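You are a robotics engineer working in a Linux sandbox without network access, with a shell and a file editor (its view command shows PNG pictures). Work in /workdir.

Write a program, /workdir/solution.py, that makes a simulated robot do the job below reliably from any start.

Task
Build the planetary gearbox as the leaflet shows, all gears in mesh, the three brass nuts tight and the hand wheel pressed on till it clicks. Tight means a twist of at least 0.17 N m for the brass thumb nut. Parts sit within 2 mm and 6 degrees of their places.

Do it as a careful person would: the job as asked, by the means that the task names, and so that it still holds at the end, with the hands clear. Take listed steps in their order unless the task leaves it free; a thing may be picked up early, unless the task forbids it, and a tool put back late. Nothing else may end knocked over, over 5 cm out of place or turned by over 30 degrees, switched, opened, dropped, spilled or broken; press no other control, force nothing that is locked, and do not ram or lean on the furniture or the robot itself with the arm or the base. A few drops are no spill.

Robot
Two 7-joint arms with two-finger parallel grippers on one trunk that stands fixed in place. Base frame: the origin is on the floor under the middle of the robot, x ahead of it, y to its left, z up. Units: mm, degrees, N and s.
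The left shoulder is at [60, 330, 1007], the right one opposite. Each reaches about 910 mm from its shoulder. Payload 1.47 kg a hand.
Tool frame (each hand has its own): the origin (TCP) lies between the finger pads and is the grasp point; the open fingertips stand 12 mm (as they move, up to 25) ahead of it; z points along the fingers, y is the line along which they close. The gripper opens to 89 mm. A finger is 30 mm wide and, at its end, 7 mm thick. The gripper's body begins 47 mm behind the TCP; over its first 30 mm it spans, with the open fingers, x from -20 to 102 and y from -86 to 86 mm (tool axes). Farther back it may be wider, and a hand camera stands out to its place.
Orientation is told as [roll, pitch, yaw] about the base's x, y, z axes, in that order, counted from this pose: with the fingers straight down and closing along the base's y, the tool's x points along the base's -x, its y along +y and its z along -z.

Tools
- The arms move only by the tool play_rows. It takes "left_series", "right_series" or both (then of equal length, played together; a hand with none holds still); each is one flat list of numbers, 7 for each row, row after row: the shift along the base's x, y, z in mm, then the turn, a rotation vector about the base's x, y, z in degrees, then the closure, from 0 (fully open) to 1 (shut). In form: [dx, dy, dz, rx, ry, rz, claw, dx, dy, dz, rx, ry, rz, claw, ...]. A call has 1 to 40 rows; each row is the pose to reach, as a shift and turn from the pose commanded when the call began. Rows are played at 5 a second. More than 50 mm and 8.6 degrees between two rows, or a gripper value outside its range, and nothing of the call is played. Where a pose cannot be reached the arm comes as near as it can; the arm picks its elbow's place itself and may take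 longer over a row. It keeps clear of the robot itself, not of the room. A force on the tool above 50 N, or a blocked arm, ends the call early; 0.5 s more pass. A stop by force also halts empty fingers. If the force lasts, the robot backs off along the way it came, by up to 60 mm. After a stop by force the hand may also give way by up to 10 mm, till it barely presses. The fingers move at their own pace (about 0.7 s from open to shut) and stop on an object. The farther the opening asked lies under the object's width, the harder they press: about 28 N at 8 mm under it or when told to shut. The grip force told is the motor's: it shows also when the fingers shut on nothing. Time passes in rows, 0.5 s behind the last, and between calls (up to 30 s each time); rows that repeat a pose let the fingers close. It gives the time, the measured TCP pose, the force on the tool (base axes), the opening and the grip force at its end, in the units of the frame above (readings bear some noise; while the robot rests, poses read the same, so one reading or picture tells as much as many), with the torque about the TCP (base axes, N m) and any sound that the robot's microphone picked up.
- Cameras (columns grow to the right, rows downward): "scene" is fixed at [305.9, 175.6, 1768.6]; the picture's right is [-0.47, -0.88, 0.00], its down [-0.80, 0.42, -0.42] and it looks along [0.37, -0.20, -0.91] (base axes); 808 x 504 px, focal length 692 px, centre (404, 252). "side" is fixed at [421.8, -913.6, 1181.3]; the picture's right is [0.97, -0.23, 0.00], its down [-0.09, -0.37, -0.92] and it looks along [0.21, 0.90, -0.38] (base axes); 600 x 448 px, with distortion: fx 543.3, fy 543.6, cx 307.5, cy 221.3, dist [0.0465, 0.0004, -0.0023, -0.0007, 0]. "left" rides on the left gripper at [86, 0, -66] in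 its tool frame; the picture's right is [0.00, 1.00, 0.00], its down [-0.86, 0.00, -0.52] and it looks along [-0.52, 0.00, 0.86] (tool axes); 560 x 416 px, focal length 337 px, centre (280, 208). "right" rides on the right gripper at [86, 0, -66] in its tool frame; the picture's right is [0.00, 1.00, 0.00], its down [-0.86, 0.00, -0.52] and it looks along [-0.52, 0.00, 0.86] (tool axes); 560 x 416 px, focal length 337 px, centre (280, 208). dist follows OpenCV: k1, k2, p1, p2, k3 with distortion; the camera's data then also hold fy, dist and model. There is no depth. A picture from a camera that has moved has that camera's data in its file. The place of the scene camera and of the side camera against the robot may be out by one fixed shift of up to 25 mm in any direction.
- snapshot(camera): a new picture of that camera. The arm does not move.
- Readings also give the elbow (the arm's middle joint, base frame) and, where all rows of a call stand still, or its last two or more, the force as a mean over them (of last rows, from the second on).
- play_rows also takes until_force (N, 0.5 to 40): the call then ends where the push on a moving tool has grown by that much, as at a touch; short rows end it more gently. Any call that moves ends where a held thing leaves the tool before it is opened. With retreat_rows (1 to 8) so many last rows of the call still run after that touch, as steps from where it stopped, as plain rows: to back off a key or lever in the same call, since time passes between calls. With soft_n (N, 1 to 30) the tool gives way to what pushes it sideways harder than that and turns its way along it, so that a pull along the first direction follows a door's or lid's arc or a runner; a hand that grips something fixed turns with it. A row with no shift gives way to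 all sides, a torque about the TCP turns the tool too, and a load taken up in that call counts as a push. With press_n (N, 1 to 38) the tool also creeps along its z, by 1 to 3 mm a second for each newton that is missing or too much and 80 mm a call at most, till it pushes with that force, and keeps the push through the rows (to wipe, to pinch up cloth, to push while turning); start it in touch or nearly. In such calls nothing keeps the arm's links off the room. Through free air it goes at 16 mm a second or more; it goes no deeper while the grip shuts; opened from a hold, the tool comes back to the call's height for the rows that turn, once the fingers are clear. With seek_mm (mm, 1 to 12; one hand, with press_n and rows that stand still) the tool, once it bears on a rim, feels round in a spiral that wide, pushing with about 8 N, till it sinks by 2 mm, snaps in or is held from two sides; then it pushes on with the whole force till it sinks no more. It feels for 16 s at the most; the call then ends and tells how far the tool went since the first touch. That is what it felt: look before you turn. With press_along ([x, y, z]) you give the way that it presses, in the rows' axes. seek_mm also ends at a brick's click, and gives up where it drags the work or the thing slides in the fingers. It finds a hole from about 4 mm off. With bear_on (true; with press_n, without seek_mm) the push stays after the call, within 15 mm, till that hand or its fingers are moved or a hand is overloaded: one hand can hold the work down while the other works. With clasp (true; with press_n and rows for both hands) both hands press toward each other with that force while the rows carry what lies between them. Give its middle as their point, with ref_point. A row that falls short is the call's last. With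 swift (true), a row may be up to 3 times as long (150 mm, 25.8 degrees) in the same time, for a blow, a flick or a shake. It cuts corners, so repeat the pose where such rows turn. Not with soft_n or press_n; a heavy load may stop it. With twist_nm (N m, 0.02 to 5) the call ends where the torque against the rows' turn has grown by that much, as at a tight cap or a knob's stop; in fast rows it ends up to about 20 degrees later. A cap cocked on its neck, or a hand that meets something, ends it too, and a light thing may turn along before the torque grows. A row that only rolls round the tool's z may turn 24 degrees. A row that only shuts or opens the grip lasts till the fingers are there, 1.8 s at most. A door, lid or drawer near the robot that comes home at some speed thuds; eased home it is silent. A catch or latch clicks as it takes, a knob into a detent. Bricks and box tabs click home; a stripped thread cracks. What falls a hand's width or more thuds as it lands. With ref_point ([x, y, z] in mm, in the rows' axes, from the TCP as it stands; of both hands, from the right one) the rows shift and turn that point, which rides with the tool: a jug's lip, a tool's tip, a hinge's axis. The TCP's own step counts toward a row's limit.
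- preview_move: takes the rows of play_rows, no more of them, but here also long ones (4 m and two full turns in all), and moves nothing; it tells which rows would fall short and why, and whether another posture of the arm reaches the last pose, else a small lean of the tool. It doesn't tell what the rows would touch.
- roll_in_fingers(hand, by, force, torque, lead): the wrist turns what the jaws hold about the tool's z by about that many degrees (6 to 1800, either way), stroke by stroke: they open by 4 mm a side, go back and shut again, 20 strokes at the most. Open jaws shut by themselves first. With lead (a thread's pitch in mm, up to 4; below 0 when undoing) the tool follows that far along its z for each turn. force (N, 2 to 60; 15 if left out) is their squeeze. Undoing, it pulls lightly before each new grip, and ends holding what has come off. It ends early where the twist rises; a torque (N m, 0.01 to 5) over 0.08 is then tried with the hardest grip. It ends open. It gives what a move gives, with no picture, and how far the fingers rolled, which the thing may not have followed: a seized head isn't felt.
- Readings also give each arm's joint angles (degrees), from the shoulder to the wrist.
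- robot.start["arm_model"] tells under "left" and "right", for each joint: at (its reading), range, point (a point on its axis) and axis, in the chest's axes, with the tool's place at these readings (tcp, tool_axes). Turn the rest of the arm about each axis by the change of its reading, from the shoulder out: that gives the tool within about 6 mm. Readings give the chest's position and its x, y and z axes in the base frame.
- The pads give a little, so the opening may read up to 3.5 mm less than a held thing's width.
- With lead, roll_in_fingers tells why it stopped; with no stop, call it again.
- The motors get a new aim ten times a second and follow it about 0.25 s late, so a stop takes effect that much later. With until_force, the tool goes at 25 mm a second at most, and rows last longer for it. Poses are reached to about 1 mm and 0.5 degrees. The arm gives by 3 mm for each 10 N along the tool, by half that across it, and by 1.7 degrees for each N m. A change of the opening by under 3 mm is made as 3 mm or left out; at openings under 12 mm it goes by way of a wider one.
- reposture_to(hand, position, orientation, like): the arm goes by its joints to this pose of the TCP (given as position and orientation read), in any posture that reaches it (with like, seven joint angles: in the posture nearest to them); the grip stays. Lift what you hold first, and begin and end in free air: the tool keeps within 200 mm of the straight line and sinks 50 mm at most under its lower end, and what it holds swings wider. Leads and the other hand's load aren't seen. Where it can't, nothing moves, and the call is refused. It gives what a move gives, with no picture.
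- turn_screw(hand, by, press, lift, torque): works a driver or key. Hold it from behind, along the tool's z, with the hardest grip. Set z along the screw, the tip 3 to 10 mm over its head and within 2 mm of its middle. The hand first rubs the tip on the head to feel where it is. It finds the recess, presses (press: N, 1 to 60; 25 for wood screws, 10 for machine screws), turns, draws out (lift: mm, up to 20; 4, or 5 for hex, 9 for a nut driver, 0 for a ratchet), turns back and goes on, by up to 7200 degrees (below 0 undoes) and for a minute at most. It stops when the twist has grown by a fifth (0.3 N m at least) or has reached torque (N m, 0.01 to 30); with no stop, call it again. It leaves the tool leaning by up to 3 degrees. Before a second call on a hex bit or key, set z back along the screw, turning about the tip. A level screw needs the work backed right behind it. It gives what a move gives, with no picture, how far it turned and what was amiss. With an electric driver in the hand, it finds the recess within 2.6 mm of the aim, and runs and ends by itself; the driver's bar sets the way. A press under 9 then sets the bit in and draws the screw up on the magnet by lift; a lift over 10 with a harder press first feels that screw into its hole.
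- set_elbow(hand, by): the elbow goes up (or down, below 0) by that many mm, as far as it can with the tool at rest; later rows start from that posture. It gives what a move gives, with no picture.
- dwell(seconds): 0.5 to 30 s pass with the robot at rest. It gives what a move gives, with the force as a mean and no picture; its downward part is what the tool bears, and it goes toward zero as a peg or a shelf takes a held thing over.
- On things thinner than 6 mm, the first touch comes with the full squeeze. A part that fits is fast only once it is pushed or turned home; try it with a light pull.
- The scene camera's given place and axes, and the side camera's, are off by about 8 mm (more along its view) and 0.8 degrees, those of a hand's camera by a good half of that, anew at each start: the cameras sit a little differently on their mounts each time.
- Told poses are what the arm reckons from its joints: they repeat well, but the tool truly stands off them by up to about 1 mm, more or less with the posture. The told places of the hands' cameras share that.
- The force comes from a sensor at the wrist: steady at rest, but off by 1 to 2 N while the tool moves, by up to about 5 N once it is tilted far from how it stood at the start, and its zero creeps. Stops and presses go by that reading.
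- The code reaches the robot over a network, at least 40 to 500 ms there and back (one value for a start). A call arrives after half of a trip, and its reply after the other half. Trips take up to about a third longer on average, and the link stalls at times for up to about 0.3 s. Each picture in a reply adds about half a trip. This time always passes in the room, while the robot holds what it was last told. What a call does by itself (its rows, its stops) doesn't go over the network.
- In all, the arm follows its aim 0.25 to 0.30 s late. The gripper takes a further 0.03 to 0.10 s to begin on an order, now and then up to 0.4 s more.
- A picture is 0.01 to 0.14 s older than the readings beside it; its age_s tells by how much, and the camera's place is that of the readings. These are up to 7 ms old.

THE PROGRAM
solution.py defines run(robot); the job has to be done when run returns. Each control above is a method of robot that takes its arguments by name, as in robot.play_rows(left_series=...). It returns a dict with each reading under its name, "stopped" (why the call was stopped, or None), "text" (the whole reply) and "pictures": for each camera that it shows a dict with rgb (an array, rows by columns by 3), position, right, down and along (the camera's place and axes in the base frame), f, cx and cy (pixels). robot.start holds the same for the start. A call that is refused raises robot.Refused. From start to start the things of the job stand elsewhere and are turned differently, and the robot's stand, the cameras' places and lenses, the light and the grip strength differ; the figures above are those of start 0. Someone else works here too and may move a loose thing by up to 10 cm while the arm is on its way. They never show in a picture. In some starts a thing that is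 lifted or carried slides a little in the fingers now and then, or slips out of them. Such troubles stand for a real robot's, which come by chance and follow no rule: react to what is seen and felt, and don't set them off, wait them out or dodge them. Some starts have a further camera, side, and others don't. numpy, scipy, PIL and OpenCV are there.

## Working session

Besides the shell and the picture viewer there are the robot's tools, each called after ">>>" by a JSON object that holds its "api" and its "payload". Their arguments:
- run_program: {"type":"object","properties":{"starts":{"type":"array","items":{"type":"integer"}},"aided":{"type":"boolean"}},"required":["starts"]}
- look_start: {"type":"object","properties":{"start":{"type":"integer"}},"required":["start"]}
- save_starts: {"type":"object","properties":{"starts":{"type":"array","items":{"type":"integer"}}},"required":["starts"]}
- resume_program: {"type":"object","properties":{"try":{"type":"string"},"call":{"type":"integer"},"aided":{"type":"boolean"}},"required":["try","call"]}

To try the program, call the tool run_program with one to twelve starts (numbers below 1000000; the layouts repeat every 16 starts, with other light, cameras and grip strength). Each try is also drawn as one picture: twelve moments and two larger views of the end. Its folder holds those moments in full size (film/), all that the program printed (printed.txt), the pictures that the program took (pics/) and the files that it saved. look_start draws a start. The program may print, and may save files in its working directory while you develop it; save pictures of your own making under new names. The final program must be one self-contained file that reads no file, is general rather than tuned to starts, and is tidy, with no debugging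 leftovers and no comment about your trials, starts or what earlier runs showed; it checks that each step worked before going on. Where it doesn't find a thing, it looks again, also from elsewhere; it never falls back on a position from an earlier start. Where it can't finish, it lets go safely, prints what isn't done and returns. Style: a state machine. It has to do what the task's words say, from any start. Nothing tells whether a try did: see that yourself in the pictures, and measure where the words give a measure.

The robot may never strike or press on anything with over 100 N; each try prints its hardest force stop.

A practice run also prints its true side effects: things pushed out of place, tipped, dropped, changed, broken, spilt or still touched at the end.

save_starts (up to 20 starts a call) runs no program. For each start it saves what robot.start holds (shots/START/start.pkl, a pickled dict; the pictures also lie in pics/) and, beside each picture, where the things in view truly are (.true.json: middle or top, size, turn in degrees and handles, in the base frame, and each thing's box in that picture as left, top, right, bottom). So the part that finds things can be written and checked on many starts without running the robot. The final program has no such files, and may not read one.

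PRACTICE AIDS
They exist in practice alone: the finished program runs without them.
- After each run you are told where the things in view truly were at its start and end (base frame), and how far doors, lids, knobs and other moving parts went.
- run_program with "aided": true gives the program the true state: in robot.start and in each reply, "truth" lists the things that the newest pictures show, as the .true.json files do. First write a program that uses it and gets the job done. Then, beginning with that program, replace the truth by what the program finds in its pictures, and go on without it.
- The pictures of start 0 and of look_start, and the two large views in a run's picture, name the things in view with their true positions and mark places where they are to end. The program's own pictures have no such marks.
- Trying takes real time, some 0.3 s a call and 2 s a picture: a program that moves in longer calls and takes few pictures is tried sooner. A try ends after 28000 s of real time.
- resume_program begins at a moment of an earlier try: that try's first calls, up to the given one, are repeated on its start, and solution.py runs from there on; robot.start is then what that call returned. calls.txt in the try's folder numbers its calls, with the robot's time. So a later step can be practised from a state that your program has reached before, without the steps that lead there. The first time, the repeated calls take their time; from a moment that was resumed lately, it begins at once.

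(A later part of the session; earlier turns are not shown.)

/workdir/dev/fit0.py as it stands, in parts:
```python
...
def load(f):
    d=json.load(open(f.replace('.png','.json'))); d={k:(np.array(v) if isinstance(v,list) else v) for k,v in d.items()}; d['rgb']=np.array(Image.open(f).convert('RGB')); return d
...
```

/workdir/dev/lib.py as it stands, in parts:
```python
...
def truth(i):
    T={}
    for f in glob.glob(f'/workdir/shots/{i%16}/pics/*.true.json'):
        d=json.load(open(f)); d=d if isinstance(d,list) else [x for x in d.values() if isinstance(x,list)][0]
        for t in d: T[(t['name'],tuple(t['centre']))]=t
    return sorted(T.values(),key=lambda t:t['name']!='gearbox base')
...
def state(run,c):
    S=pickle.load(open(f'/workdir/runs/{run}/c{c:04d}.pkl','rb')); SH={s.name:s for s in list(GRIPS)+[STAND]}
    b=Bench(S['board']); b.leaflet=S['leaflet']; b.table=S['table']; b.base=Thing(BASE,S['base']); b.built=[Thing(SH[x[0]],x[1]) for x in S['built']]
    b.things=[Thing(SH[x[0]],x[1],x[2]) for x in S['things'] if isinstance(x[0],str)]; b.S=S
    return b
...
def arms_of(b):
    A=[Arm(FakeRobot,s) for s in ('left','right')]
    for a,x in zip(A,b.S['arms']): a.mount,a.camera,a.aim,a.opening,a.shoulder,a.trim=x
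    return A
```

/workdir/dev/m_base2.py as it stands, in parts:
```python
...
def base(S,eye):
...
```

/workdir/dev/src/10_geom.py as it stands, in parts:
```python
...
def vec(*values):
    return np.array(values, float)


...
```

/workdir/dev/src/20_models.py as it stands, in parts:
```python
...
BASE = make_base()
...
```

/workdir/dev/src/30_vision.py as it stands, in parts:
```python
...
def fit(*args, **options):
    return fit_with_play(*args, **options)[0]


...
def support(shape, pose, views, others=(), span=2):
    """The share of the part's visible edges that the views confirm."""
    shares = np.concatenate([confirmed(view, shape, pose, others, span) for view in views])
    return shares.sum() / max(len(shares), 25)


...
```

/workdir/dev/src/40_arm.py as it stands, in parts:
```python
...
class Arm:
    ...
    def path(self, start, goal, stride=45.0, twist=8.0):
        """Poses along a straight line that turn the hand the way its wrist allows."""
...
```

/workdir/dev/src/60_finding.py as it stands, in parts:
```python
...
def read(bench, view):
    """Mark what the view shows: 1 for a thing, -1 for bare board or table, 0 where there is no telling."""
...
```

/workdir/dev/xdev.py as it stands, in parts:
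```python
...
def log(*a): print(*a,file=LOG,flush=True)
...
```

```bash
cd /workdir/dev; cat src/70_setup.py src/75_gearbox.py; cat xdev.py; cat lib.py; cat lg; cat py
```

```text
# ---------------------------------------------------------------- getting about and looking

FINGERS_SHUT = 24.8


class Worker:
    """Both arms at the bench: moving about safely and looking at things."""

    def __init__(self, robot):
        self.robot = robot
        self.arms = [Arm(robot, "left"), Arm(robot, "right")]
        self.bench = None

    def travel(self, arm, goal, opening=None, load=None, without=None):
        """Take the hand to a pose over everything in the way, with the other arm parked."""
        for other in self.arms:
            if other is not arm and norm(other.aim[:3, 3] - other.rest_pose()[:3, 3]) > 30:
                self.park(other)
        gap = arm.gap if opening is None else max(opening, arm.gap)
        if not arm.follow(self.bench.route(arm, goal, gap, load, without), opening):
            raise Trouble(f"the {arm.side} arm did not get through")

    def park(self, arm):
        if not arm.follow(self.bench.route(arm, arm.rest_pose(), arm.gap)):
            raise Trouble(f"the {arm.side} arm did not get back")
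        if abs(arm.reading("joint angles")[2]) > 15:
            arm.reposture()

    def look(self, arm):
        view = arm.look()
        read(self.bench, view)
        return view

    def look_from(self, arm, pose, opening=WIDEST):
        self.travel(arm, pose, opening)
        return self.look(arm)

    def overhead(self, arm, target, distance, lean=31):
        """A pose with the camera more or less straight above a target."""
        return arm.within_reach(arm.viewpoint(target, distance, arm.azimuth(target), arm.lean(target, lean)))

    def wide_views(self):
        """Views of the whole bench: from the scene camera first, then from the raised hands."""
        for _ in range(2):
            yield View(self.robot.snapshot(camera="scene")["pictures"]["scene"])
        for arm in self.arms:
            ahead = arm.shoulder * (1, 0, 1) + (540, 0, 200)
            if arm.move(arm.within_reach(frame(ahead, tool_axes(0, (0, -38, 0)))), 0):
                yield arm.look()
            arm.reposture()

    def find_bench(self):
        for view in self.wide_views():
            board = find_board(view)
            if board is not None:
                bench = Bench(board)
                bench.leaflet = find_leaflet(view, board)
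                read(bench, view)
                match = find_base(bench, view, board[:3, 3], 200)
                if match.likely:
                    bench.base = Thing(BASE, match.pose)
                    self.bench = bench
                    return
        raise Trouble("the board and the base are not to be seen")

    def calibrate_hand(self, arm):
        """Find the hand camera's true mount from views all round the base, and the board's height by touch."""
        bench = self.bench
        for distance in (330, 290, 370):
            arm.mount = np.eye(4)
            views = [self.look_from(arm, self.overhead(arm, bench.base.pose[:3, 3], distance))]
            matches = [find_base(bench, views[0], bench.base.pose[:3, 3], 120, range(-40, 41, 20))]
            if not matches[0].likely:
                continue
            bench.follow_base(matches[0].pose)
            heading = heading_of(bench.base.pose)
            for pose in bench.viewpoints(arm, carry(bench.base.pose, UP * HOUSING_TOP), 215)[::2]:
                views.append(self.look_from(arm, pose))
                matches.append(find_base(bench, views[-1], bench.base.pose[:3, 3], 45, (-6, 6), [heading]))
            views, sightings = zip(*[(view, match.pose) for view, match in zip(views, matches) if match.likely])
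            pose, arm.mount = calibrate(views, sightings, bench.base.pose, level_known=False)
            if len(views) < 4 or min(support(BASE, pose, [view]) for view in views) < 0.45:
                continue
            bench.follow_base(pose)
            read(bench, views[0])
            level = self.touch_board(arm, views[0])
            pose, arm.mount = calibrate(views, [pose] * len(views), shifted(pose, UP * (level - bench.level)), True)
            bench.follow_base(pose)
            return list(views)
        raise Trouble(f"the {arm.side} camera could not be set on the base")

    def touch_board(self, arm, view):
        """The height of the board, felt with shut fingers on a spot that the view shows to be bare."""
        bench = self.bench
        around = np.array([polar(r, angle) for r in (0, 10, 20, 30) for angle in range(0, 360, 20)])
        spots = carry(bench.board, np.array([(x, y, 0) for x in range(-115, 0, 10) for y in range(-250, 251, 10)]))
        bare = (view.lookup(view.foreground, spots[:, None] + around) < -0.5).mean(1)
        tools = [frame(spot + UP * fingertip(0), tool_axes(arm.azimuth(spot)))
                 for spot in spots[np.lexsort((norm(spots - bench.base.middle, axis=1), -np.round(bare, 1)))]]
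        tried = []
        for tool in tools:
            above = shifted(tool, UP * 16)
            if len(tried) > 2 or any(norm(tool[:3, 3] - place) < 30 for place in tried) or not arm.reaches(above, 20):
                continue
            if bench.clearance(above, 0, bench.cloud(tool[:3, 3], 200)) < 14:
                continue
            tried.append(tool[:3, 3])
            self.travel(arm, above, 0)
            arm.shift(-UP * 30, stride=1.2, until_force=4)
            arm.shift(-UP * 1.5)
            level, felt = arm.pose[2, 3] - FINGERS_SHUT, arm.force[2] > 1.5
            arm.shift(UP * 30)
            if felt and abs(level - bench.level) < 9:
                return level
        raise Trouble("the board could not be felt")

    def survey_views(self, arm, shift=0):
        """Views from above of the arm's half of the bench."""
        places = [(-192, 110, 310, 22), (-192, 330, 310, 22), (60, 330, 330, 31), (60, 110, 330, 31)]
        targets = [(carry(self.bench.board, vec(x, arm.sign * (y + shift), 0)), *rest) for x, y, *rest in places]
        return [self.look_from(arm, self.overhead(arm, *target), 0) for target in targets]

    def set_up(self):
        """Set both hand cameras on the base, and take stock of the bench."""
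        for arm in self.arms:
            arm.reposture()
        self.find_bench()
        bench, views, wide = self.bench, [], []
        for arm in self.arms:
            views += self.calibrate_hand(arm)
            wide += self.survey_views(arm)
        views += wide
        bench.board = fit(BOARD, bench.board, views, vec(10, 10, 0.01, 0.01, 0.01, 2), (10, 7, 5, 3, 2))
        for view in wide:
            read(bench, view)
        bench.table = table_around(bench, wide)
        for view in views:
            read(bench, view)
        update(bench, views)

    def nearest_arm(self, place):
        return min(self.arms, key=lambda arm: norm(place - arm.shoulder))

    def close_views(self, arm, place, distance=165, without=None):
        """Two views of a place, from sides that differ and with little in the way."""
        points = place + np.array([polar(12, angle) for angle in range(0, 360, 45)])
        rated = []
        for pose in self.bench.viewpoints(arm, place, distance):
            eye = (pose @ arm.camera)[:3, 3]
            hidden = sum(shape.hides(carry(inverse(other), points), carry(inverse(other), eye)).mean()
                         for shape, other in self.bench.blockers(place, without))
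            swivel = abs(wrap(bearing_of(pose[:3, 0]) - arm.azimuth(place)))
            rated.append((3 * hidden + norm(eye - place) / 100 + swivel / 400, eye - place, pose))
        pairs = [(a[0] + b[0] + max(0, 36 - angle_between(a[1], b[1])) / 12, a[2], b[2])
                 for a, b in itertools.combinations(rated, 2)]
        if not pairs:
            raise Trouble("there is no room for a close look")
        poses = sorted(min(pairs, key=lambda pair: pair[0])[1:],
                       key=lambda pose: angle_between(pose[:3, 0], arm.aim[:3, 0]))
        return [self.look_from(arm, pose) for pose in poses]

    def inspect(self, thing):
        """Look closely where a part was last seen. Gives the part as it lies there now, if it does."""
        bench, place = self.bench, thing.middle
        views = self.close_views(self.nearest_arm(place), place, 155 + thing.shape.radius, thing)
        update(bench, views, place, 55 + thing.shape.radius)
        found = min(bench.loose(thing.shape), key=lambda other: norm(other.middle - place), default=None)
        if found is None or norm(found.middle - place) > 25:
            return None
        if not examine(bench, found, views):
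            bench.things.remove(found)
            return None
        return found

    def look_around(self, place):
        """Look over the surroundings of a place from higher up."""
        update(self.bench, self.close_views(self.nearest_arm(place), place, 310), place, 150)


def find_base(bench, view, near, reach, heights=(0,), headings=range(0, 90, 10)):
    """The best match of the base in one view, standing at one of the heights above the board as known."""
    matches = []
    for level in bench.level + np.array(heights):
        middle = view.on_level(view.project(near * FLAT + UP * (bench.level + 20)), level + 20) + UP * 22
        pose = likely_poses(BASE, middle, reach, [view], [join(heading) for heading in headings],
                            lambda middles, _: [(level, slice(None))])[0]
        slack = vec(30, 30, 15 if len(heights) > 1 else 0.1, 0.1, 0.1, 30)
        matches += [Match(BASE, pose @ spin(quarter), [view], (), slack, (9, 7, 5, 4, 3, 2))
                    for quarter in range(0, 360, 90)]
    return max(matches, key=lambda match: match.support)
# ---------------------------------------------------------------- the gearbox, step by step


class Step:
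    """One part of the leaflet. Heights are those of its foot over the base's foot.

    It sits at its height and first meets something at its entry. The fingers let go of it short of its seat
    where they would touch first, and push it home with the opening given. The hand comes with a swivel
    where it has to turn the part.
    """

    def __init__(self, shape, height, entry, short=0.0, push_with=0.0, swivel=0.0):
        self.shape = shape
        self.height = height
        self.entry = entry
        self.short = short
        self.push_with = push_with
        self.swivel = swivel


STEPS = [
    Step(LARGE_BEARING, 29.0, 36.4, short=5.5),
    Step(OUTPUT_CARRIER, 18.7, 37.0, short=1.8),
    *[Step(PLANET, 42.9, 52.7)] * 3,
    Step(RING, 36.4, 85.0, push_with=64),
    Step(MIDDLE_CARRIER, 42.9, 53.9, short=2.0),
    *[Step(PLANET, 60.0, 70.9)] * 3,
    Step(RING, 54.4, 85.0, push_with=64),
    Step(SUN, 60.0, 71.0),
    Step(COVER, 72.4, 109.3, push_with=20),
    Step(SMALL_BEARING, 81.4, 109.3, short=5.0, push_with=12),
    *[Step(NUT, 83.5, 85.0, swivel=115)] * 3,
    Step(SPACER, 88.4, 109.3, push_with=12),
    Step(WHEEL, 98.4, 109.3),
]
CARRIERS = (OUTPUT_CARRIER, MIDDLE_CARRIER)


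def top_stage(bench):
    """The carrier that was put in last, and the planets on it."""
    first = max(k for k, part in enumerate(bench.built) if part.shape in CARRIERS)
    return bench.built[first], [part for part in bench.built[first:] if part.shape is PLANET]


def floating(bench):
    """The built parts that have play and matter to the next step."""
    if bench.fitted(SUN) or not bench.fitted(OUTPUT_CARRIER):
        return bench.fitted(SUN)
    carrier, planets = top_stage(bench)
    return planets if len(planets) == 3 else [carrier] + planets


def seats_for(bench, step):
    """All the poses on the base in which a step's part is in its place.

    The carriers' pins are set in line with the studs; then all planets mesh with a gap toward the axis.
    """
    shape, places, taken = step.shape, [0 * UP], []
    if shape is PLANET:
        places, taken = thirds(PIN_CIRCLE), top_stage(bench)[1]
    elif shape is NUT:
        places, taken = thirds(STUD_CIRCLE), bench.fitted(NUT)
    return [seat for place in places if all(norm((part.pose[:3, 3] - place)[:2]) > 15 for part in taken)
            for seat in turned_seats(shape, place + UP * step.height)]


def turned_seats(shape, place):
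    first = TOOTH_PITCH / 2 if shape is PLANET else 0
    return [frame(place, join(heading)) for heading in np.arange(first, 360, shape.period or 15)]


def mouth_of(bench, step, seat):
    """The seat, shifted and turned to meet the parts below it as they stand now."""
    shape, place, twist = step.shape, seat[:3, 3], 0.0
    if shape is PLANET:
        pins = carry(top_stage(bench)[0].pose, np.array(thirds(PIN_CIRCLE)))
        place = min(pins, key=lambda pin: norm(pin - seat[:3, 3]))
    elif shape in (MIDDLE_CARRIER, SUN):
        planets = top_stage(bench)[1]
        place = np.mean([planet.pose[:3, 3] for planet in planets], 0)
        phases = [2 * bearing_of(planet.pose[:3, 3] - place) - heading_of(planet.pose) + TOOTH_PITCH / 2
                  for planet in planets]
        twist = wrap(phases[0] + np.mean(wrap(np.array(phases) - phases[0], TOOTH_PITCH)), TOOTH_PITCH)
    elif shape in (SMALL_BEARING, SPACER, WHEEL):
        place = bench.fitted(SUN)[0].pose[:3, 3]
    return shifted(seat, (place - seat[:3, 3]) * FLAT) @ spin(twist)


def clash_with_ring(planet):
    """How far a planet's teeth stand from the middle of the gaps of a ring on the studs."""
    place = planet.pose[:3, 3] * FLAT
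    phase = wrap(heading_of(planet.pose) + 2 * bearing_of(place) - TOOTH_PITCH / 2, TOOTH_PITCH)
    return abs(np.radians(phase)) * PIN_CIRCLE / 2 + 0.55 * max(norm(place) - PIN_CIRCLE, -1)


def off_station(planet):
    """How far a planet is shifted round the axis, and its teeth turned, from its seat."""
    aside = wrap(bearing_of(planet.pose[:3, 3]), 120)
    phase = wrap(heading_of(planet.pose) - TOOTH_PITCH / 2, TOOTH_PITCH)
    return np.radians(abs(aside) + abs(phase) / 2) * PIN_CIRCLE


def gearbox_shape(bench):
    """The base with all that is built on it, as one shape."""
    shape = Shape("gearbox", 2 * (bench.top - bench.level))
    for part in [Thing(BASE, np.eye(4))] + bench.built:
        shape.join(part.shape, part.pose)
    return shape


def gaps_to(bench, place):
    """How far each loose thing would be from the base at a place."""
    return np.array([norm(np.maximum(abs(carry(inverse(place), thing.middle)[:2]) - 60, 0)) - thing.shape.radius
                     for thing in bench.things])


def things_in_way(bench, place, gap=15):
    return [thing for thing, room in zip(bench.things, gaps_to(bench, place)) if room < gap]


def work_places(bench, arms):
    """Places for the base at which a hand reaches all studs from straight above, the best first.

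    Each comes with the things that lie in its way.
    """
    rated = []
    for x, y in itertools.product(np.arange(64 - BOARD_HALF[0], 0, 6), np.arange(-BOARD_HALF[1], BOARD_HALF[1], 6) + 64):
        pose = frame(carry(bench.board, vec(x, y, 0)), bench.base.pose[:3, :3])
        spare = [[arm.spare_reach(frame(carry(pose, stud + UP * 120), HANGING)) for stud in thirds(STUD_CIRCLE)]
                 for arm in arms]
        if np.max(spare, 0).min() < 25 or bench.inside(pose[:3, 3]) < 63:
            continue
        crowd = things_in_way(bench, pose, 22)
        cost = sum(25 if thing.shape in GRIPS else 500 for thing in crowd)
        cost += np.clip(40 - gaps_to(bench, pose), 0, 18).sum() / 3
        rated.append((cost - min(np.max(spare, 0).min(), 45) - min(np.min(spare), 20), pose, crowd))
    return [item[1:] for item in sorted(rated, key=lambda item: item[0])]
# ---- dev helpers
import pickle, traceback, time
np.set_printoptions(suppress=True, precision=2, linewidth=200)
LOG=open('log.txt','w')
def log(*a): print(*a,file=LOG,flush=True)
def ps(T): return f"{T[:3,3].round(2)} h{heading_of(T):.1f} t{tilt_of(T):.1f}"
def st(a,tag,text=False):
    r=a.reply; log(f"  {tag} t{r['clock']} p{a.pose[:3,3]} F{a.force} M{a.reading('moment')} g{a.gap}/{a.reading('gripper_force')}",(r['stopped'] or '')[:60],{k:v for k,v in r.items() if not k.startswith(('left','right','chest','stopped','text','clock','pict','truth','arm_model'))} or '')
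    if text: log('    TEXT',r['text'].split('left_position')[0][:420].replace('\n',' | '))
NPIC=[0]
def _look(a):
    p=a.robot.snapshot(camera=a.side)['pictures'][a.side]; T=a.pose; NPIC[0]+=1; p=dict(p,position=p['position']+a.trim)
    q={k:v for k,v in p.items() if k!='rgb'}; q['png']=cv2.imencode('.png',p['rgb'])[1]
    pickle.dump(dict(q,tcp=T[:3,3],R=T[:3,:3],gap=a.gap,mount=a.mount,side=a.side),open(f'v{NPIC[0]:03d}.pkl','wb')); v=View(p,a.mount,T,a.gap); v.n=NPIC[0]; return v
Arm.look=_look
"""dev: load the sources as one module"""
import glob,pickle,sys,os,time,json
for _f in sorted(glob.glob('/workdir/dev/src/*.py')): exec(compile(open(_f).read(),_f,'exec'))
from PIL import Image
np.set_printoptions(suppress=True,precision=2,linewidth=200)
def lv(f,mount=None):
    p=pickle.load(open(f,'rb'))
    if 'png' in p: p['rgb']=cv2.imdecode(p['png'],1)
    return View(p,p.get('mount') if mount is None else mount,frame(p['tcp'],p['R']) if 'tcp' in p else None,p.get('gap',0))
def ps(T): return f"{T[:3,3].round(2)} h{heading_of(T):.1f} t{tilt_of(T):.1f}"
def crop(v,c,half,size,items=(),others=(),text='',gam=0.75):
    sc=size/(2*half); c=v.project(np.array(c,float)); M=np.array([[sc,0,sc*(half-c[0])],[0,sc,sc*(half-c[1])]])
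    im=cv2.warpAffine(v.rgb,M,(size,size),flags=cv2.INTER_CUBIC); im=(255*(im/255.)**gam).astype(np.uint8)
    for k,(sh,T) in enumerate(items):
        for q in v.outline(sh,T,[o for o in list(items)+list(others) if o[1] is not T])[1]@M[:,:2].T+M[:,2]: cv2.circle(im,(int(q[0]*4),int(q[1]*4)),3,[(255,0,255),(0,255,0),(0,255,255)][k%3],-1,cv2.LINE_AA,2)
    cv2.putText(im,text,(3,12),0,0.42,(255,255,0),1); return im
def sheet(T,cols,out='/tmp/a.png'):
    T=list(T)
    while len(T)%cols: T.append(T[0]*0)
    Image.fromarray(np.vstack([np.hstack(T[i:i+cols]) for i in range(0,len(T),cols)])).save(out)
def truth(i):
    T={}
    for f in glob.glob(f'/workdir/shots/{i%16}/pics/*.true.json'):
        d=json.load(open(f)); d=d if isinstance(d,list) else [x for x in d.values() if isinstance(x,list)][0]
        for t in d: T[(t['name'],tuple(t['centre']))]=t
    return sorted(T.values(),key=lambda t:t['name']!='gearbox base')
NAMES={'gearbox base':BASE,'large bearing':LARGE_BEARING,'output carrier':OUTPUT_CARRIER,'middle carrier':MIDDLE_CARRIER,'planet gear':PLANET,'ring gear':RING,'input sun gear':SUN,'gearbox cover':COVER,'small bearing':SMALL_BEARING,'shaft spacer':SPACER}
def survey(s):
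    """bench and views of a saved survey"""
    d=f'/workdir/runs/014_start{s}'
    if not os.path.exists(d): d=f'/workdir/runs/013_start{s}'
    S=pickle.load(open(d+'/S.pkl','rb')); b=Bench(S['board']); b.leaflet=S['leaflet']; b.base=Thing(BASE,S['right']['base']); V=[]
    b.board[2,3]=b.base.pose[2,3]; b.leaflet[2,3]=b.board[2,3]-14
    if not os.path.exists(d+'/S2.pkl'):
        for side in ('left','right'):
            C=[lv(f'{d}/v{n:03d}.pkl',np.eye(4)) for n in S[side]['cal']]
            for v in C: read(b,v)
            M=[find_base(b,v,b.base.pose[:3,3],45,(-12,0,12),[0]).pose for v in C]; P=b.base.pose
            P,S[side]['mount']=calibrate(C,M,shifted(P,UP*((754 if '013' in d else S[side]['base'][2,3]+2)-P[2,3])),True); b.follow_base(P)
        V=[lv(f'{d}/v{n:03d}.pkl',S[side]['mount']) for side in ('left','right') for n in S[side]['cal']+S[side]['sur']]
        B=fit(BOARD,b.board,V,vec(10,10,.01,.01,.01,2),(10,7,5,3,2))
        pickle.dump((S,B,B@inverse(b.board)@b.leaflet,b.base.pose),open(d+'/S2.pkl','wb'))
    S,b.board,b.leaflet,b.base.pose=pickle.load(open(d+'/S2.pkl','rb'))
    V=[lv(f'{d}/v{n:03d}.pkl',S[side]['mount']) for side in ('left','right') for n in S[side]['cal']+S[side]['sur']]
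    U=[v for k,v in enumerate(V) if k%9>4]
    for v in U: read(b,v)
    b.table=table_around(b,U)
    for v in V: read(b,v)
    return b,V
def state(run,c):
    S=pickle.load(open(f'/workdir/runs/{run}/c{c:04d}.pkl','rb')); SH={s.name:s for s in list(GRIPS)+[STAND]}
    b=Bench(S['board']); b.leaflet=S['leaflet']; b.table=S['table']; b.base=Thing(BASE,S['base']); b.built=[Thing(SH[x[0]],x[1]) for x in S['built']]
    b.things=[Thing(SH[x[0]],x[1],x[2]) for x in S['things'] if isinstance(x[0],str)]; b.S=S
    return b
def rv(run,n): return lv(f'/workdir/runs/{run}/v{n:03d}.pkl')
import re
def loads(run):
    """(shape, held at grip, [view numbers]) from a log"""
    SH={s.name:s for s in GRIPS}; out=[]
    for l in open(f'/workdir/runs/{run}/log.txt'):
        m=re.match(r'\s+grip (.*?) (left|right) g\S+ F\[[^]]*\] \[([-\d\. ]+)\] p([-\d.]+) r([-\d.]+) h([-\d.]+)',l)
        if m:
            p,r,h=map(float,m.groups()[3:]); z=unit(vec(np.tan(np.radians(p)),np.tan(np.radians(r)),-1)); x=vec(np.cos(np.radians(h)),-np.sin(np.radians(h)),0); x=unit(x-z*(x@z))
            out.append((SH[m.group(1)],frame(np.array(m.group(3).split(),float),np.c_[x,np.cross(z,x),z]),[]))
        m=re.match(r'\s+held v(\d+)',l)
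        if m and out: out[-1][2].append(int(m.group(1)))
    return out
class FakeRobot:
    start=pickle.load(open('/workdir/shots/0/start.pkl','rb'))
def arms_of(b):
    A=[Arm(FakeRobot,s) for s in ('left','right')]
    for a,x in zip(A,b.S['arms']): a.mount,a.camera,a.aim,a.opening,a.shoulder,a.trim=x
    return A
#!/bin/sh
# lg run from to : compact log between CHECK numbers
awk -v a="${2:-0}" -v b="${3:-99999}" '/^CHECK/{n=$2} n>=a&&n<=b' /workdir/runs/$1/log.txt | grep -v -E "${X:-^  box|settled|^       |^  held|^  grip}" | sed -e 's/stopped in row [0-9]* ([a-z]* hand): the force on the tool change.*/touch/' -e 's/  */ /g' -e 's/\[ /[/g' -e 's/ \]/]/g' | cut -c1-${W:-170}
#!/bin/sh
cd /workdir/dev; (echo "from lib import *"; cat) > /workdir/dev/_t$$.py; python3 _t$$.py "$@"; rm -f _t$$.py
```

```bash
cd /workdir; ls runs | tail -12; grep -n "TEXT" runs/019_start3/log.txt | cut -c1-420 | head -20; cat dev/exp7.py
```

```text
014_start6
014_start8
014_start9
015_start8
016_start0
017_start0
018_start0
019_start0
019_start10
019_start12
019_start13
019_start3
361:    TEXT clock: 1380.5 | 
363:    TEXT clock: 1446.0 | 
397:    TEXT clock: 1606.1 | 
399:    TEXT clock: 1662.6 | 
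429:    TEXT clock: 1816.9 | 
431:    TEXT clock: 1870.7 | 
_sb=Job.shift_base
def _shift_base(w):
    if w.bench.board[1,3]>10: STEPS[:]=[s for s in STEPS if s.shape in (RING,COVER,NUT)]; Step_=0
    return _sb(w)
Job.shift_base=_shift_base
_mp=Job.mesh_planets
Job.mesh_planets=lambda w: _mp(w) if w.bench.fitted(PLANET) else w.choose
_sn=Fitter.start_nut
def _start(w,step,seat):
    a=w.load.arm; old=Arm.play
    def play(s,*x,**k):
        r=old(s,*x,**k)
        if 'press_n' in k or 'until_force' in k: st(s,f'nut z{(w.load.pose-w.bench.base.pose)[2,3]:.1f}')
        return r
    Arm.play=play
    try: _sn(w,step,seat)
    finally: Arm.play=old
Fitter.start_nut=_start
```

```bash
cd /workdir; W=200 X='settled|^       ' dev/lg 019_start3 520 720 | head -120
```

```text
CHECK 523 t1258 check small bearing
 box [170] [622.92 -67.94 753.96] h-0.0 t0.0 0.70
 SEATED small bearing v170 [-0.2 0.3 0.8] h-1.3 t2.2 s0.87
 float v170 [-0.9 2.3]h3.2
CHECK 527 t1262 choose nut
 inspect nut v172 [526.08 -109.42 739.8] h-0.0 t0.0
CHECK 531 t1268 fetch nut
 grip nut right g24.0 F[0.1 0.1 1.1] [0.2 -0.04 30.22] p0.3 r0.3 h-165.2
 held v174 [0.12 0.11 30.15] p-0.7 r0.3 h-165.2 0.79
CHECK 537 t1278 fit_part nut
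 held v175 [-0.32 0.14 30.05] p0.4 r0.3 h-165.6 0.72
 box [175] [623.35 -67.74 754.19] h0.1 t0.0 0.61
 held v176 [-0.03 0.16 30.15] p-0.7 r0.3 h-165.2 0.84
 box [176] [623.33 -67.97 754.1] h0.1 t0.0 0.60
 !stop t1290.8 p[600.4 -108.4 867.92] F[0. -0.5 0.7] M[0.02, 0.01, -0.04] g23.7/25.0 touch
 nut z83.7 t1290.8 p[600.4 -108.4 867.92] F[0. -0.5 0.7] M[0.02, 0.01, -0.04] g23.7/25.0 touch
 !short t1297.2 p[599.7 -107.1 867.12] F[-2. 0.6 2.4] M[-0.02, 0.0, -0.02] g23.7/24.9 
 nut z82.9 t1297.2 p[599.7 -107.1 867.12] F[-2. 0.6 2.4] M[-0.02, 0.0, -0.02] g23.7/24.9 
CHECK 547 t1301 check nut
 box [178] [623.1 -68.13 753.93] h0.0 t0.0 0.71
 SEATED nut v178 [0.1 -0.1 1.2] h0.0 t1.4 s0.81
 float v178 [-2.2 1.2]h-10.2
CHECK 551 t1307 tighten_nut nut
 box [179] [623.28 -67.77 755.04] h-0.1 t0.0 0.58
 * t1380.5 p[598.9 -108.1 866.22] F[-0.1 0. 0.5] M[0.01, 0.0, -0.02] g35.5/0.0 {'fingers rolled': 1080.0, 'strokes': 7}
 TEXT clock: 1380.5 | 
 * t1446.0 p[599.5 -108.3 865.02] F[-0.2 -0.3 1.1] M[0.04, -0.01, -0.02] g35.5/0.1 the twist at the wrist rose to the torque asked for {'fingers rolled': 619.0, 'strokes': 7}
 TEXT clock: 1446.0 | 
CHECK 559 t1448 choose nut
 inspect nut v181 [807. -89.15 753.8] h0.0 t0.0
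CHECK 563 t1456 plan_move nut
CHECK 563 t1456 move_part nut
 grip nut right g23.0 F[0.4 0.3 0.7] [-14.18 -0.01 30.19] p20.0 r0.1 h-16.2
 held v183 [-11.68 -0.06 28.88] p18.1 r0.2 h-16.8 0.77
 !stop t1471.7 p[722.6 -182.8 786.82] F[0.4 0.2 0.6] M[-0.02, 0.09, -0.04] g23.0/23.6 touch
CHECK 573 t1474 choose nut
 inspect nut v185 [720.15 -183.62 753.8] h-3.3 t0.0
CHECK 577 t1481 fetch nut
 grip nut right g23.0 F[0.2 0. 0.9] [0.07 0.01 30.62] p-0.0 r-0.1 h-15.0
 held v187 [1.05 0.01 28.81] p-0.9 r-0.1 h-15.2 0.86
CHECK 583 t1489 fit_part nut
 held v188 [0.71 0.22 28.78] p-0.6 r-0.0 h-15.1 0.81
 box [188] [622.76 -68.17 754.34] h0.2 t0.0 0.53
 held v189 [1.1 0.39 28.81] p-0.8 r-0.0 h-15.0 0.78
 box [189] [622.64 -67.95 754.96] h0.3 t0.0 0.54
 !stop t1510.6 p[599.5 -28.9 868.22] F[0.4 -0.2 -0.5] M[0.03, 0.05, -0.03] g23.0/25.6 touch
 nut z84.4 t1510.6 p[599.5 -28.9 868.22] F[0.4 -0.2 -0.5] M[0.03, 0.05, -0.03] g23.0/25.6 touch
 !short t1516.8 p[598.6 -28.1 867.42] F[-2.8 -3.1 4.2] M[0.02, -0.03, -0.01] g23.0/25.8 
 nut z83.6 t1516.8 p[598.6 -28.1 867.42] F[-2.8 -3.1 4.2] M[0.02, -0.03, -0.01] g23.0/25.8 
CHECK 592 t1520 check nut
 box [191] [622.18 -68.18 753.92] h0.5 t0.0 0.65
 SEATED nut v191 [-0. 0.5 -1.2] h0.0 t0.9 s0.84
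 float v191 [-2.2 1.1]h-20.2
CHECK 596 t1526 tighten_nut nut
 box [192] [622.63 -68.21 754.94] h0.5 t0.0 0.46
 * t1606.1 p[598.7 -28.8 865.52] F[-0.1 0.3 1.] M[-0.04, -0.01, -0.02] g35.8/0.0 {'fingers rolled': 1070.0, 'strokes': 7}
 TEXT clock: 1606.1 | 
 * t1662.6 p[598.6 -28.3 863.62] F[-0.4 0. 0.8] M[-0.01, -0.05, -0.03] g36.5/0.2 the twist at the wrist rose to the torque asked for {'fingers rolled': 634.0, 'strokes': 6}
 TEXT clock: 1662.6 | 
CHECK 604 t1664 choose nut
 inspect nut v194 [639.74 -386.42 753.8] h-0.0 t0.0
CHECK 608 t1673 fetch nut
 grip nut right g23.0 F[-0.4 0. 1.3] [0.22 0.01 30.22] p-0.3 r-0.1 h0.3
 held v196 [0.23 0.08 30.14] p-1.6 r-0.1 h0.4 0.83
CHECK 614 t1682 fit_part nut
 held v197 [0.07 0.31 30.28] p-1.0 r-0.1 h0.4 0.93
 box [197] [622.66 -67.6 754.28] h0.2 t0.0 0.47
 held v198 [-0.43 0.27 30.25] p-1.0 r-0.1 h0.4 0.94
 box [198] [622.69 -67.98 754.35] h0.1 t0.0 0.47
 held v199 [-0.44 0.21 30.23] p-1.0 r-0.1 h0.3 0.94
 box [199] [622.65 -67.96 754.39] h0.1 t0.0 0.45
 !stop t1722.2 p[668.4 -67.8 868.32] F[0.6 0.5 -0.8] M[-0.02, -0.04, -0.03] g23.0/25.5 touch
 nut z83.7 t1722.2 p[668.4 -67.8 868.32] F[0.6 0.5 -0.8] M[-0.02, -0.04, -0.03] g23.0/25.5 touch
 !short t1728.2 p[668.4 -67.9 867.52] F[-1.4 2.3 3.] M[-0.01, 0.05, -0.03] g23.0/26.0 
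 nut z82.9 t1728.2 p[668.4 -67.9 867.52] F[-1.4 2.3 3.] M[-0.01, 0.05, -0.03] g23.0/26.0 
CHECK 628 t1732 check nut
 box [201] [622.59 -68.12 753.1] h0.4 t0.0 0.62
 SEATED nut v201 [0.2 -0. 2.1] h-0.0 t1.1 s0.81
 float v201 [-1.8 0.6]h-30.2
CHECK 632 t1738 tighten_nut spacer
 box [202] [623.56 -67.84 755.53] h0.8 t0.0 0.50
 * t1816.9 p[668.9 -66.9 867.92] F[-0.1 -0.3 1.3] M[0.04, -0.01, -0.03] g36.5/0.0 {'fingers rolled': 1080.0, 'strokes': 7}
 TEXT clock: 1816.9 | 
 * t1870.7 p[669.1 -67.2 866.42] F[-0.6 -0.1 1.1] M[0.01, -0.09, -0.03] g35.5/0.0 the twist at the wrist rose to the torque asked for {'fingers rolled': 639.0, 'strokes': 6}
 TEXT clock: 1870.7 | 
CHECK 640 t1872 choose spacer
 inspect spacer v204 [531.22 -308.06 739.8] h0.1 t0.0
CHECK 644 t1880 fetch spacer
 grip spacer right g14.4 F[-0.3 0. 1.4] [-0.6 -0.02 29.72] p0.0 r0.2 h-0.2
 held v206 [-3.32 -0.14 31.81] p2.5 r0.2 h-0.0 0.80
CHECK 650 t1892 fit_part spacer
 held v207 [-2.85 -0.13 31.87] p1.1 r0.2 h0.0 0.65
 box [207] [623.65 -67.89 754.31] h0.5 t0.0 0.52
 held v208 [-3.59 -0.15 31.75] p1.5 r0.2 h0.0 0.62
 box [208] [623.5 -67.65 753.8] h0.3 t0.0 0.48
 held v209 [-3.21 -0.06 31.83] p1.2 r0.2 h0.0 0.64
 box [209] [623.54 -67.86 753.65] h0.4 t0.0 0.49
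 lowered -1.2 lat [-1.4 0.9] mouth [-1.8 0.6] 0.0 F [-3.1 0.3 2.2]
CHECK 662 t1939 check spacer
 box [211] [623.39 -67.44 752.58] h0.3 t0.0 0.56
 SEATED spacer v211 [-0.1 0.5 1.5] h-0.2 t3.0 s0.77
 float v211 [-1.7 0.3]h-36.6
CHECK 666 t1944 choose hand wheel
 inspect hand wheel v213 [639.14 -450.13 742.74] h16.7 t8.6
CHECK 670 t1953 fetch hand wheel
 grip hand wheel right g45.4 F[0. 0.3 2.1] [-7.15 -0.04 32.01] p0.0 r0.2 h105.0
 held v215 [-7.83 -0.23 32.32] p2.7 r0.2 h105.5 0.80
CHECK 676 t1962 fit_part hand wheel
 held v216 [-6.84 -0.13 31.91] p0.8 r0.3 h105.5 0.60
 box [216] [624.1 -67.46 754.71] h1.0 t0.0 0.56
 held v217 [-8.13 -0.08 32.35] p3.6 r0.2 h105.7 0.80
 box [217] [624.07 -67.48 754.77] h1.0 t0.0 0.55
 held v218 [-7.96 -0.11 32.58] p3.2 r0.2 h105.4 0.79
 box [218] [623.97 -67.59 754.75] h1.1 t0.0 0.56
 !stop t1983.7 p[628.5 -65.3 895.62] F[-0.2 -0.1 1.] M[0.01, -0.03, -0.03] g45.4/24.0 touch
 lowered 9.5 lat [-1.4 0.7] mouth [-1.7 0.3] 0.0 F [-0.2 -0.1 1.]
 !stop t1995.6 p[628.8 -65.9 888.52] F[-0.5 0. 1.8] M[-0.03, -0.01, -0.03] g45.4/23.5 touch
 lowered 2.4 lat [-1.1 0.1] mouth [-0.8 0.5] 0.0 F [-0.5 0. 1.8]
CHECK 689 t1998 check hand wheel
 box [220] [623.35 -67.23 752.45] h0.4 t0.0 0.54
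```

```bash
cd /workdir; dev/py <<'E'
for i in (0,3,7):
    for t in truth(i):
        if t['name'] in ('shaft spacer','small bearing','gearbox base'): print(i,{k:v for k,v in t.items() if k!='box'})
E
W=200 X='settled|^       ' dev/lg 019_start3 689 720; ls runs/019_start3 | grep -v -E '^(v|c)[0-9]'; tail -5 runs/019_start3/calls.txt | cut -c1-300
```

```text
0 {'name': 'gearbox base', 'centre': [715.0, -70.0, 796.0], 'size': [120.0, 120.0, 85.0], 'yaw': -90.0, 'tilt': 0, 'foot_top_z': [754.0, 839.0]}
0 {'name': 'small bearing', 'centre': [748.0, -192.0, 757.0], 'size': [22.0, 22.0, 7.0], 'yaw': -41.0, 'tilt': 0, 'foot_top_z': [754.0, 761.0]}
0 {'name': 'shaft spacer', 'centre': [658.0, -204.0, 759.0], 'size': [15.0, 15.0, 10.0], 'yaw': -68.0, 'tilt': 0, 'foot_top_z': [754.0, 764.0]}
3 {'name': 'gearbox base', 'centre': [715.0, -120.0, 796.0], 'size': [120.0, 120.0, 85.0], 'yaw': -90.0, 'tilt': 0, 'foot_top_z': [754.0, 839.0]}
3 {'name': 'small bearing', 'centre': [532.0, -267.0, 743.0], 'size': [22.0, 22.0, 7.0], 'yaw': 144.0, 'tilt': 0, 'foot_top_z': [740.0, 747.0]}
3 {'name': 'shaft spacer', 'centre': [531.0, -308.0, 745.0], 'size': [15.0, 15.0, 10.0], 'yaw': 31.0, 'tilt': 0, 'foot_top_z': [740.0, 750.0]}
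7 {'name': 'gearbox base', 'centre': [715.0, -70.0, 796.0], 'size': [120.0, 120.0, 85.0], 'yaw': -90.0, 'tilt': 0, 'foot_top_z': [754.0, 839.0]}
7 {'name': 'small bearing', 'centre': [543.0, -50.0, 751.0], 'size': [22.0, 22.0, 7.0], 'yaw': 81.0, 'tilt': 54, 'foot_top_z': [738.0, 764.0]}
7 {'name': 'shaft spacer', 'centre': [760.0, -270.0, 759.0], 'size': [15.0, 15.0, 10.0], 'yaw': 76.0, 'tilt': 0, 'foot_top_z': [754.0, 764.0]}
CHECK 689 t1998 check hand wheel
 box [220] [623.35 -67.23 752.45] h0.4 t0.0 0.54
 SEATED hand wheel v220 [-0.4 -0.3 5.3] h0.5 t0.5 s0.67
 float v220 [-1.7 0.3]h-36.6
CHECK 693 t2002 press
 box [221] [623.37 -67.87 750.54] h0.5 t0.0 0.45
 !stop t2026.9 p[623.2 -68.1 900.02] F[-0.3 0.2 1.5] M[-0.02, -0.07, -0.03] g0.0/22.0 touch
 !short t2029.1 p[623.2 -67.8 899.72] F[-1.6 -0.5 15.8] M[-0.11, 0.06, -0.02] g0.0/22.7 
 !short t2031.3 p[623.6 -67.5 899.12] F[-4.1 -1.4 28.2] M[-0.13, 0.17, -0.02] g0.0/22.5 
 !short t2033.5 p[623.4 -67.6 898.32] F[-8.2 -3.6 40.3] M[-0.23, 0.35, -0.02] g0.0/22.1 {'heard': 'snap'}
 !short t2035.7 p[618.3 -69.8 927.62] F[-0.4 0. 0.9] M[-0.01, -0.06, -0.03] g0.0/23.0 
CHECK 702 t2036 choose
CHECK 702 t2036 finish
calls.txt
film
film.png
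log.txt
pics
printed.txt
solution.py
start.pkl
702 2035.7 s play_rows
703 2036.5 s play_rows
704 2037.3 s play_rows
705 2038.5 s play_rows
706 2043.7 s play_rows
```

```bash
cd /workdir; dev/py <<'E'
import re
for run in ('019_start0','019_start3','019_start10','019_start12','019_start13','018_start0'):
    if not os.path.exists(f'/workdir/runs/{run}/v001.pkl'): print(run,'no v1'); continue
    cs=sorted(glob.glob(f'/workdir/runs/{run}/c0*.pkl')); b=state(run,int(cs[0][-8:-4])); A=arms_of(b)
    q={'left':[],'right':[]}
    for n in range(1,b.S['npic']+1):
        p=pickle.load(open(f'/workdir/runs/{run}/v{n:03d}.pkl','rb')); a=A[p['side']=='right']; v=lv(f'/workdir/runs/{run}/v{n:03d}.pkl',a.mount)
        if p['gap']>50: q[p['side']].append(round(support(BASE,fit(BASE,b.base.pose,[v],vec(2,2,1,.01,.01,1),(3,2,2)),[v]),2))
    print(run,q)
    L=open(f'/workdir/runs/{run}/log.txt').read()
    print('   seated',re.findall(r'SEATED (\w+).* s([\d.]+)',L))
E
```

```text
019_start0 {'left': [np.float64(0.83), np.float64(0.84), np.float64(0.78), np.float64(0.76), np.float64(0.83)], 'right': [np.float64(0.85), np.float64(0.79), np.float64(0.81), np.float64(0.78), np.float64(0.81)]}
   seated [('large', '0.87'), ('output', '0.81'), ('planet', '0.65'), ('planet', '0.69'), ('planet', '0.70'), ('ring', '0.75'), ('middle', '0.89'), ('planet', '0.67'), ('planet', '0.69'), ('planet', '0.32')]
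019_start3 {'left': [np.float64(0.73), np.float64(0.72), np.float64(0.64), np.float64(0.69), np.float64(0.73)], 'right': [np.float64(0.83), np.float64(0.82), np.float64(0.8), np.float64(0.77), np.float64(0.83)]}
   seated [('large', '0.90'), ('output', '0.84'), ('planet', '0.66'), ('planet', '0.62'), ('planet', '0.71'), ('ring', '0.69'), ('middle', '0.91'), ('planet', '0.65'), ('planet', '0.64'), ('planet', '0.64'), ('ring', '0.69'), ('input', '0.66'), ('cover', '0.67'), ('small', '0.87'), ('nut', '0.81'), ('nut', '0.84'), ('nut', '0.81'), ('spacer', '0.77'), ('hand', '0.67')]
019_start10 {'left': [np.float64(0.81), np.float64(0.75), np.float64(0.75), np.float64(0.75), np.float64(0.82)], 'right': [np.float64(0.84), np.float64(0.78), np.float64(0.78), np.float64(0.8), np.float64(0.81)]}
   seated []
019_start12 {'left': [np.float64(0.65), np.float64(0.61), np.float64(0.59), np.float64(0.56), np.float64(0.62)], 'right': [np.float64(0.75), np.float64(0.71), np.float64(0.71), np.float64(0.68), np.float64(0.72)]}
   seated [('large', '0.64'), ('output', '0.74'), ('planet', '0.48'), ('planet', '0.61'), ('planet', '0.54'), ('ring', '0.66'), ('middle', '0.80'), ('planet', '0.52'), ('planet', '0.55'), ('planet', '0.50'), ('ring', '0.65'), ('input', '0.61'), ('cover', '0.56'), ('small', '0.75'), ('nut', '0.66'), ('nut', '0.71'), ('nut', '0.78')]
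019_start13 {'left': [np.float64(0.85), np.float64(0.84), np.float64(0.79), np.float64(0.79), np.float64(0.84)], 'right': [np.float64(0.86), np.float64(0.8), np.float64(0.81), np.float64(0.8), np.float64(0.81)]}
   seated [('ring', '0.77'), ('ring', '0.72'), ('cover', '0.67'), ('nut', '0.77'), ('nut', '0.80')]
018_start0 no v1
```

```bash
cd /workdir; for s in 0 10 12 13; do echo == $s; grep -E "TROUBLE|left the tool" runs/019_start$s/log.txt | cut -c1-200 | head -12; done
```

```text
== 0
TROUBLE check the planet is not in its place
== 10
  !stop t195.1 p[612.  174.4 831.5] F[ 0.5 -0.2 -0.4] M[0.03, 0.08, 0.0] g0.0/23.0 stopped in row 6 (left hand): the held thing left the tool;  
      stopped in row 6 (left hand): the held thing left the tool; the commanded pose is now the measured one [ 12.1 -91.6  16.8]
TROUBLE move_part the left arm did not get through
  !stop t222.8 p[633.3  24.3 880.3] F[ 0.4 -0.7 -0.5] M[0.12, 0.08, -0.01] g70.9/0.0 stopped in row 7 (left hand): the held thing left the tool;  
      stopped in row 7 (left hand): the held thing left the tool; the commanded pose is now the measured one [20.2  3.  70.5]
TROUBLE shift_base the left arm did not get through
TROUBLE shift_base the base is no longer where it was
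TROUBLE shift_base there is no way to take the base
TROUBLE shift_base there is no way to take the base
TROUBLE shift_base the base is no longer where it was
TROUBLE shift_base the base is no longer where it was
TROUBLE shift_base there is no way to take the base
== 12
TROUBLE mesh_planets the gearbox does not show as it should
  !stop t1401.6 p[730.7  171.8  830.37] F[-0.3  1.2  1.1] M[-0.19, 0.01, -0.09] g70.3/0.1 stopped in row 8 (left hand): the held thing left the tool;  
      stopped in row 8 (left hand): the held thing left the tool; the commanded pose is now the measured one [19.5 16.2 40.9]
TROUBLE move_part the left arm did not get through
  !stop t1661.3 p[624.2  -86.1  884.65] F[ 0.4 -0.7  0.9] M[0.11, 0.05, 0.0] g11.5/0.0 stopped in row 5 (right hand): the held thing left the tool; 
      stopped in row 5 (right hand): the held thing left the tool; the commanded pose is now the measured one [ -5.8 -55.5 -14.9]
TROUBLE fit_part the right arm did not get through
TROUBLE fit_part the gearbox does not show as it should
TROUBLE tighten_nut the gearbox does not show as it should
TROUBLE fit_part the gearbox does not show as it should
TROUBLE fit_part the spacer does not go in
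TROUBLE fit_part the spacer does not go in
== 13
TROUBLE fetch the cover is not in the hand
```

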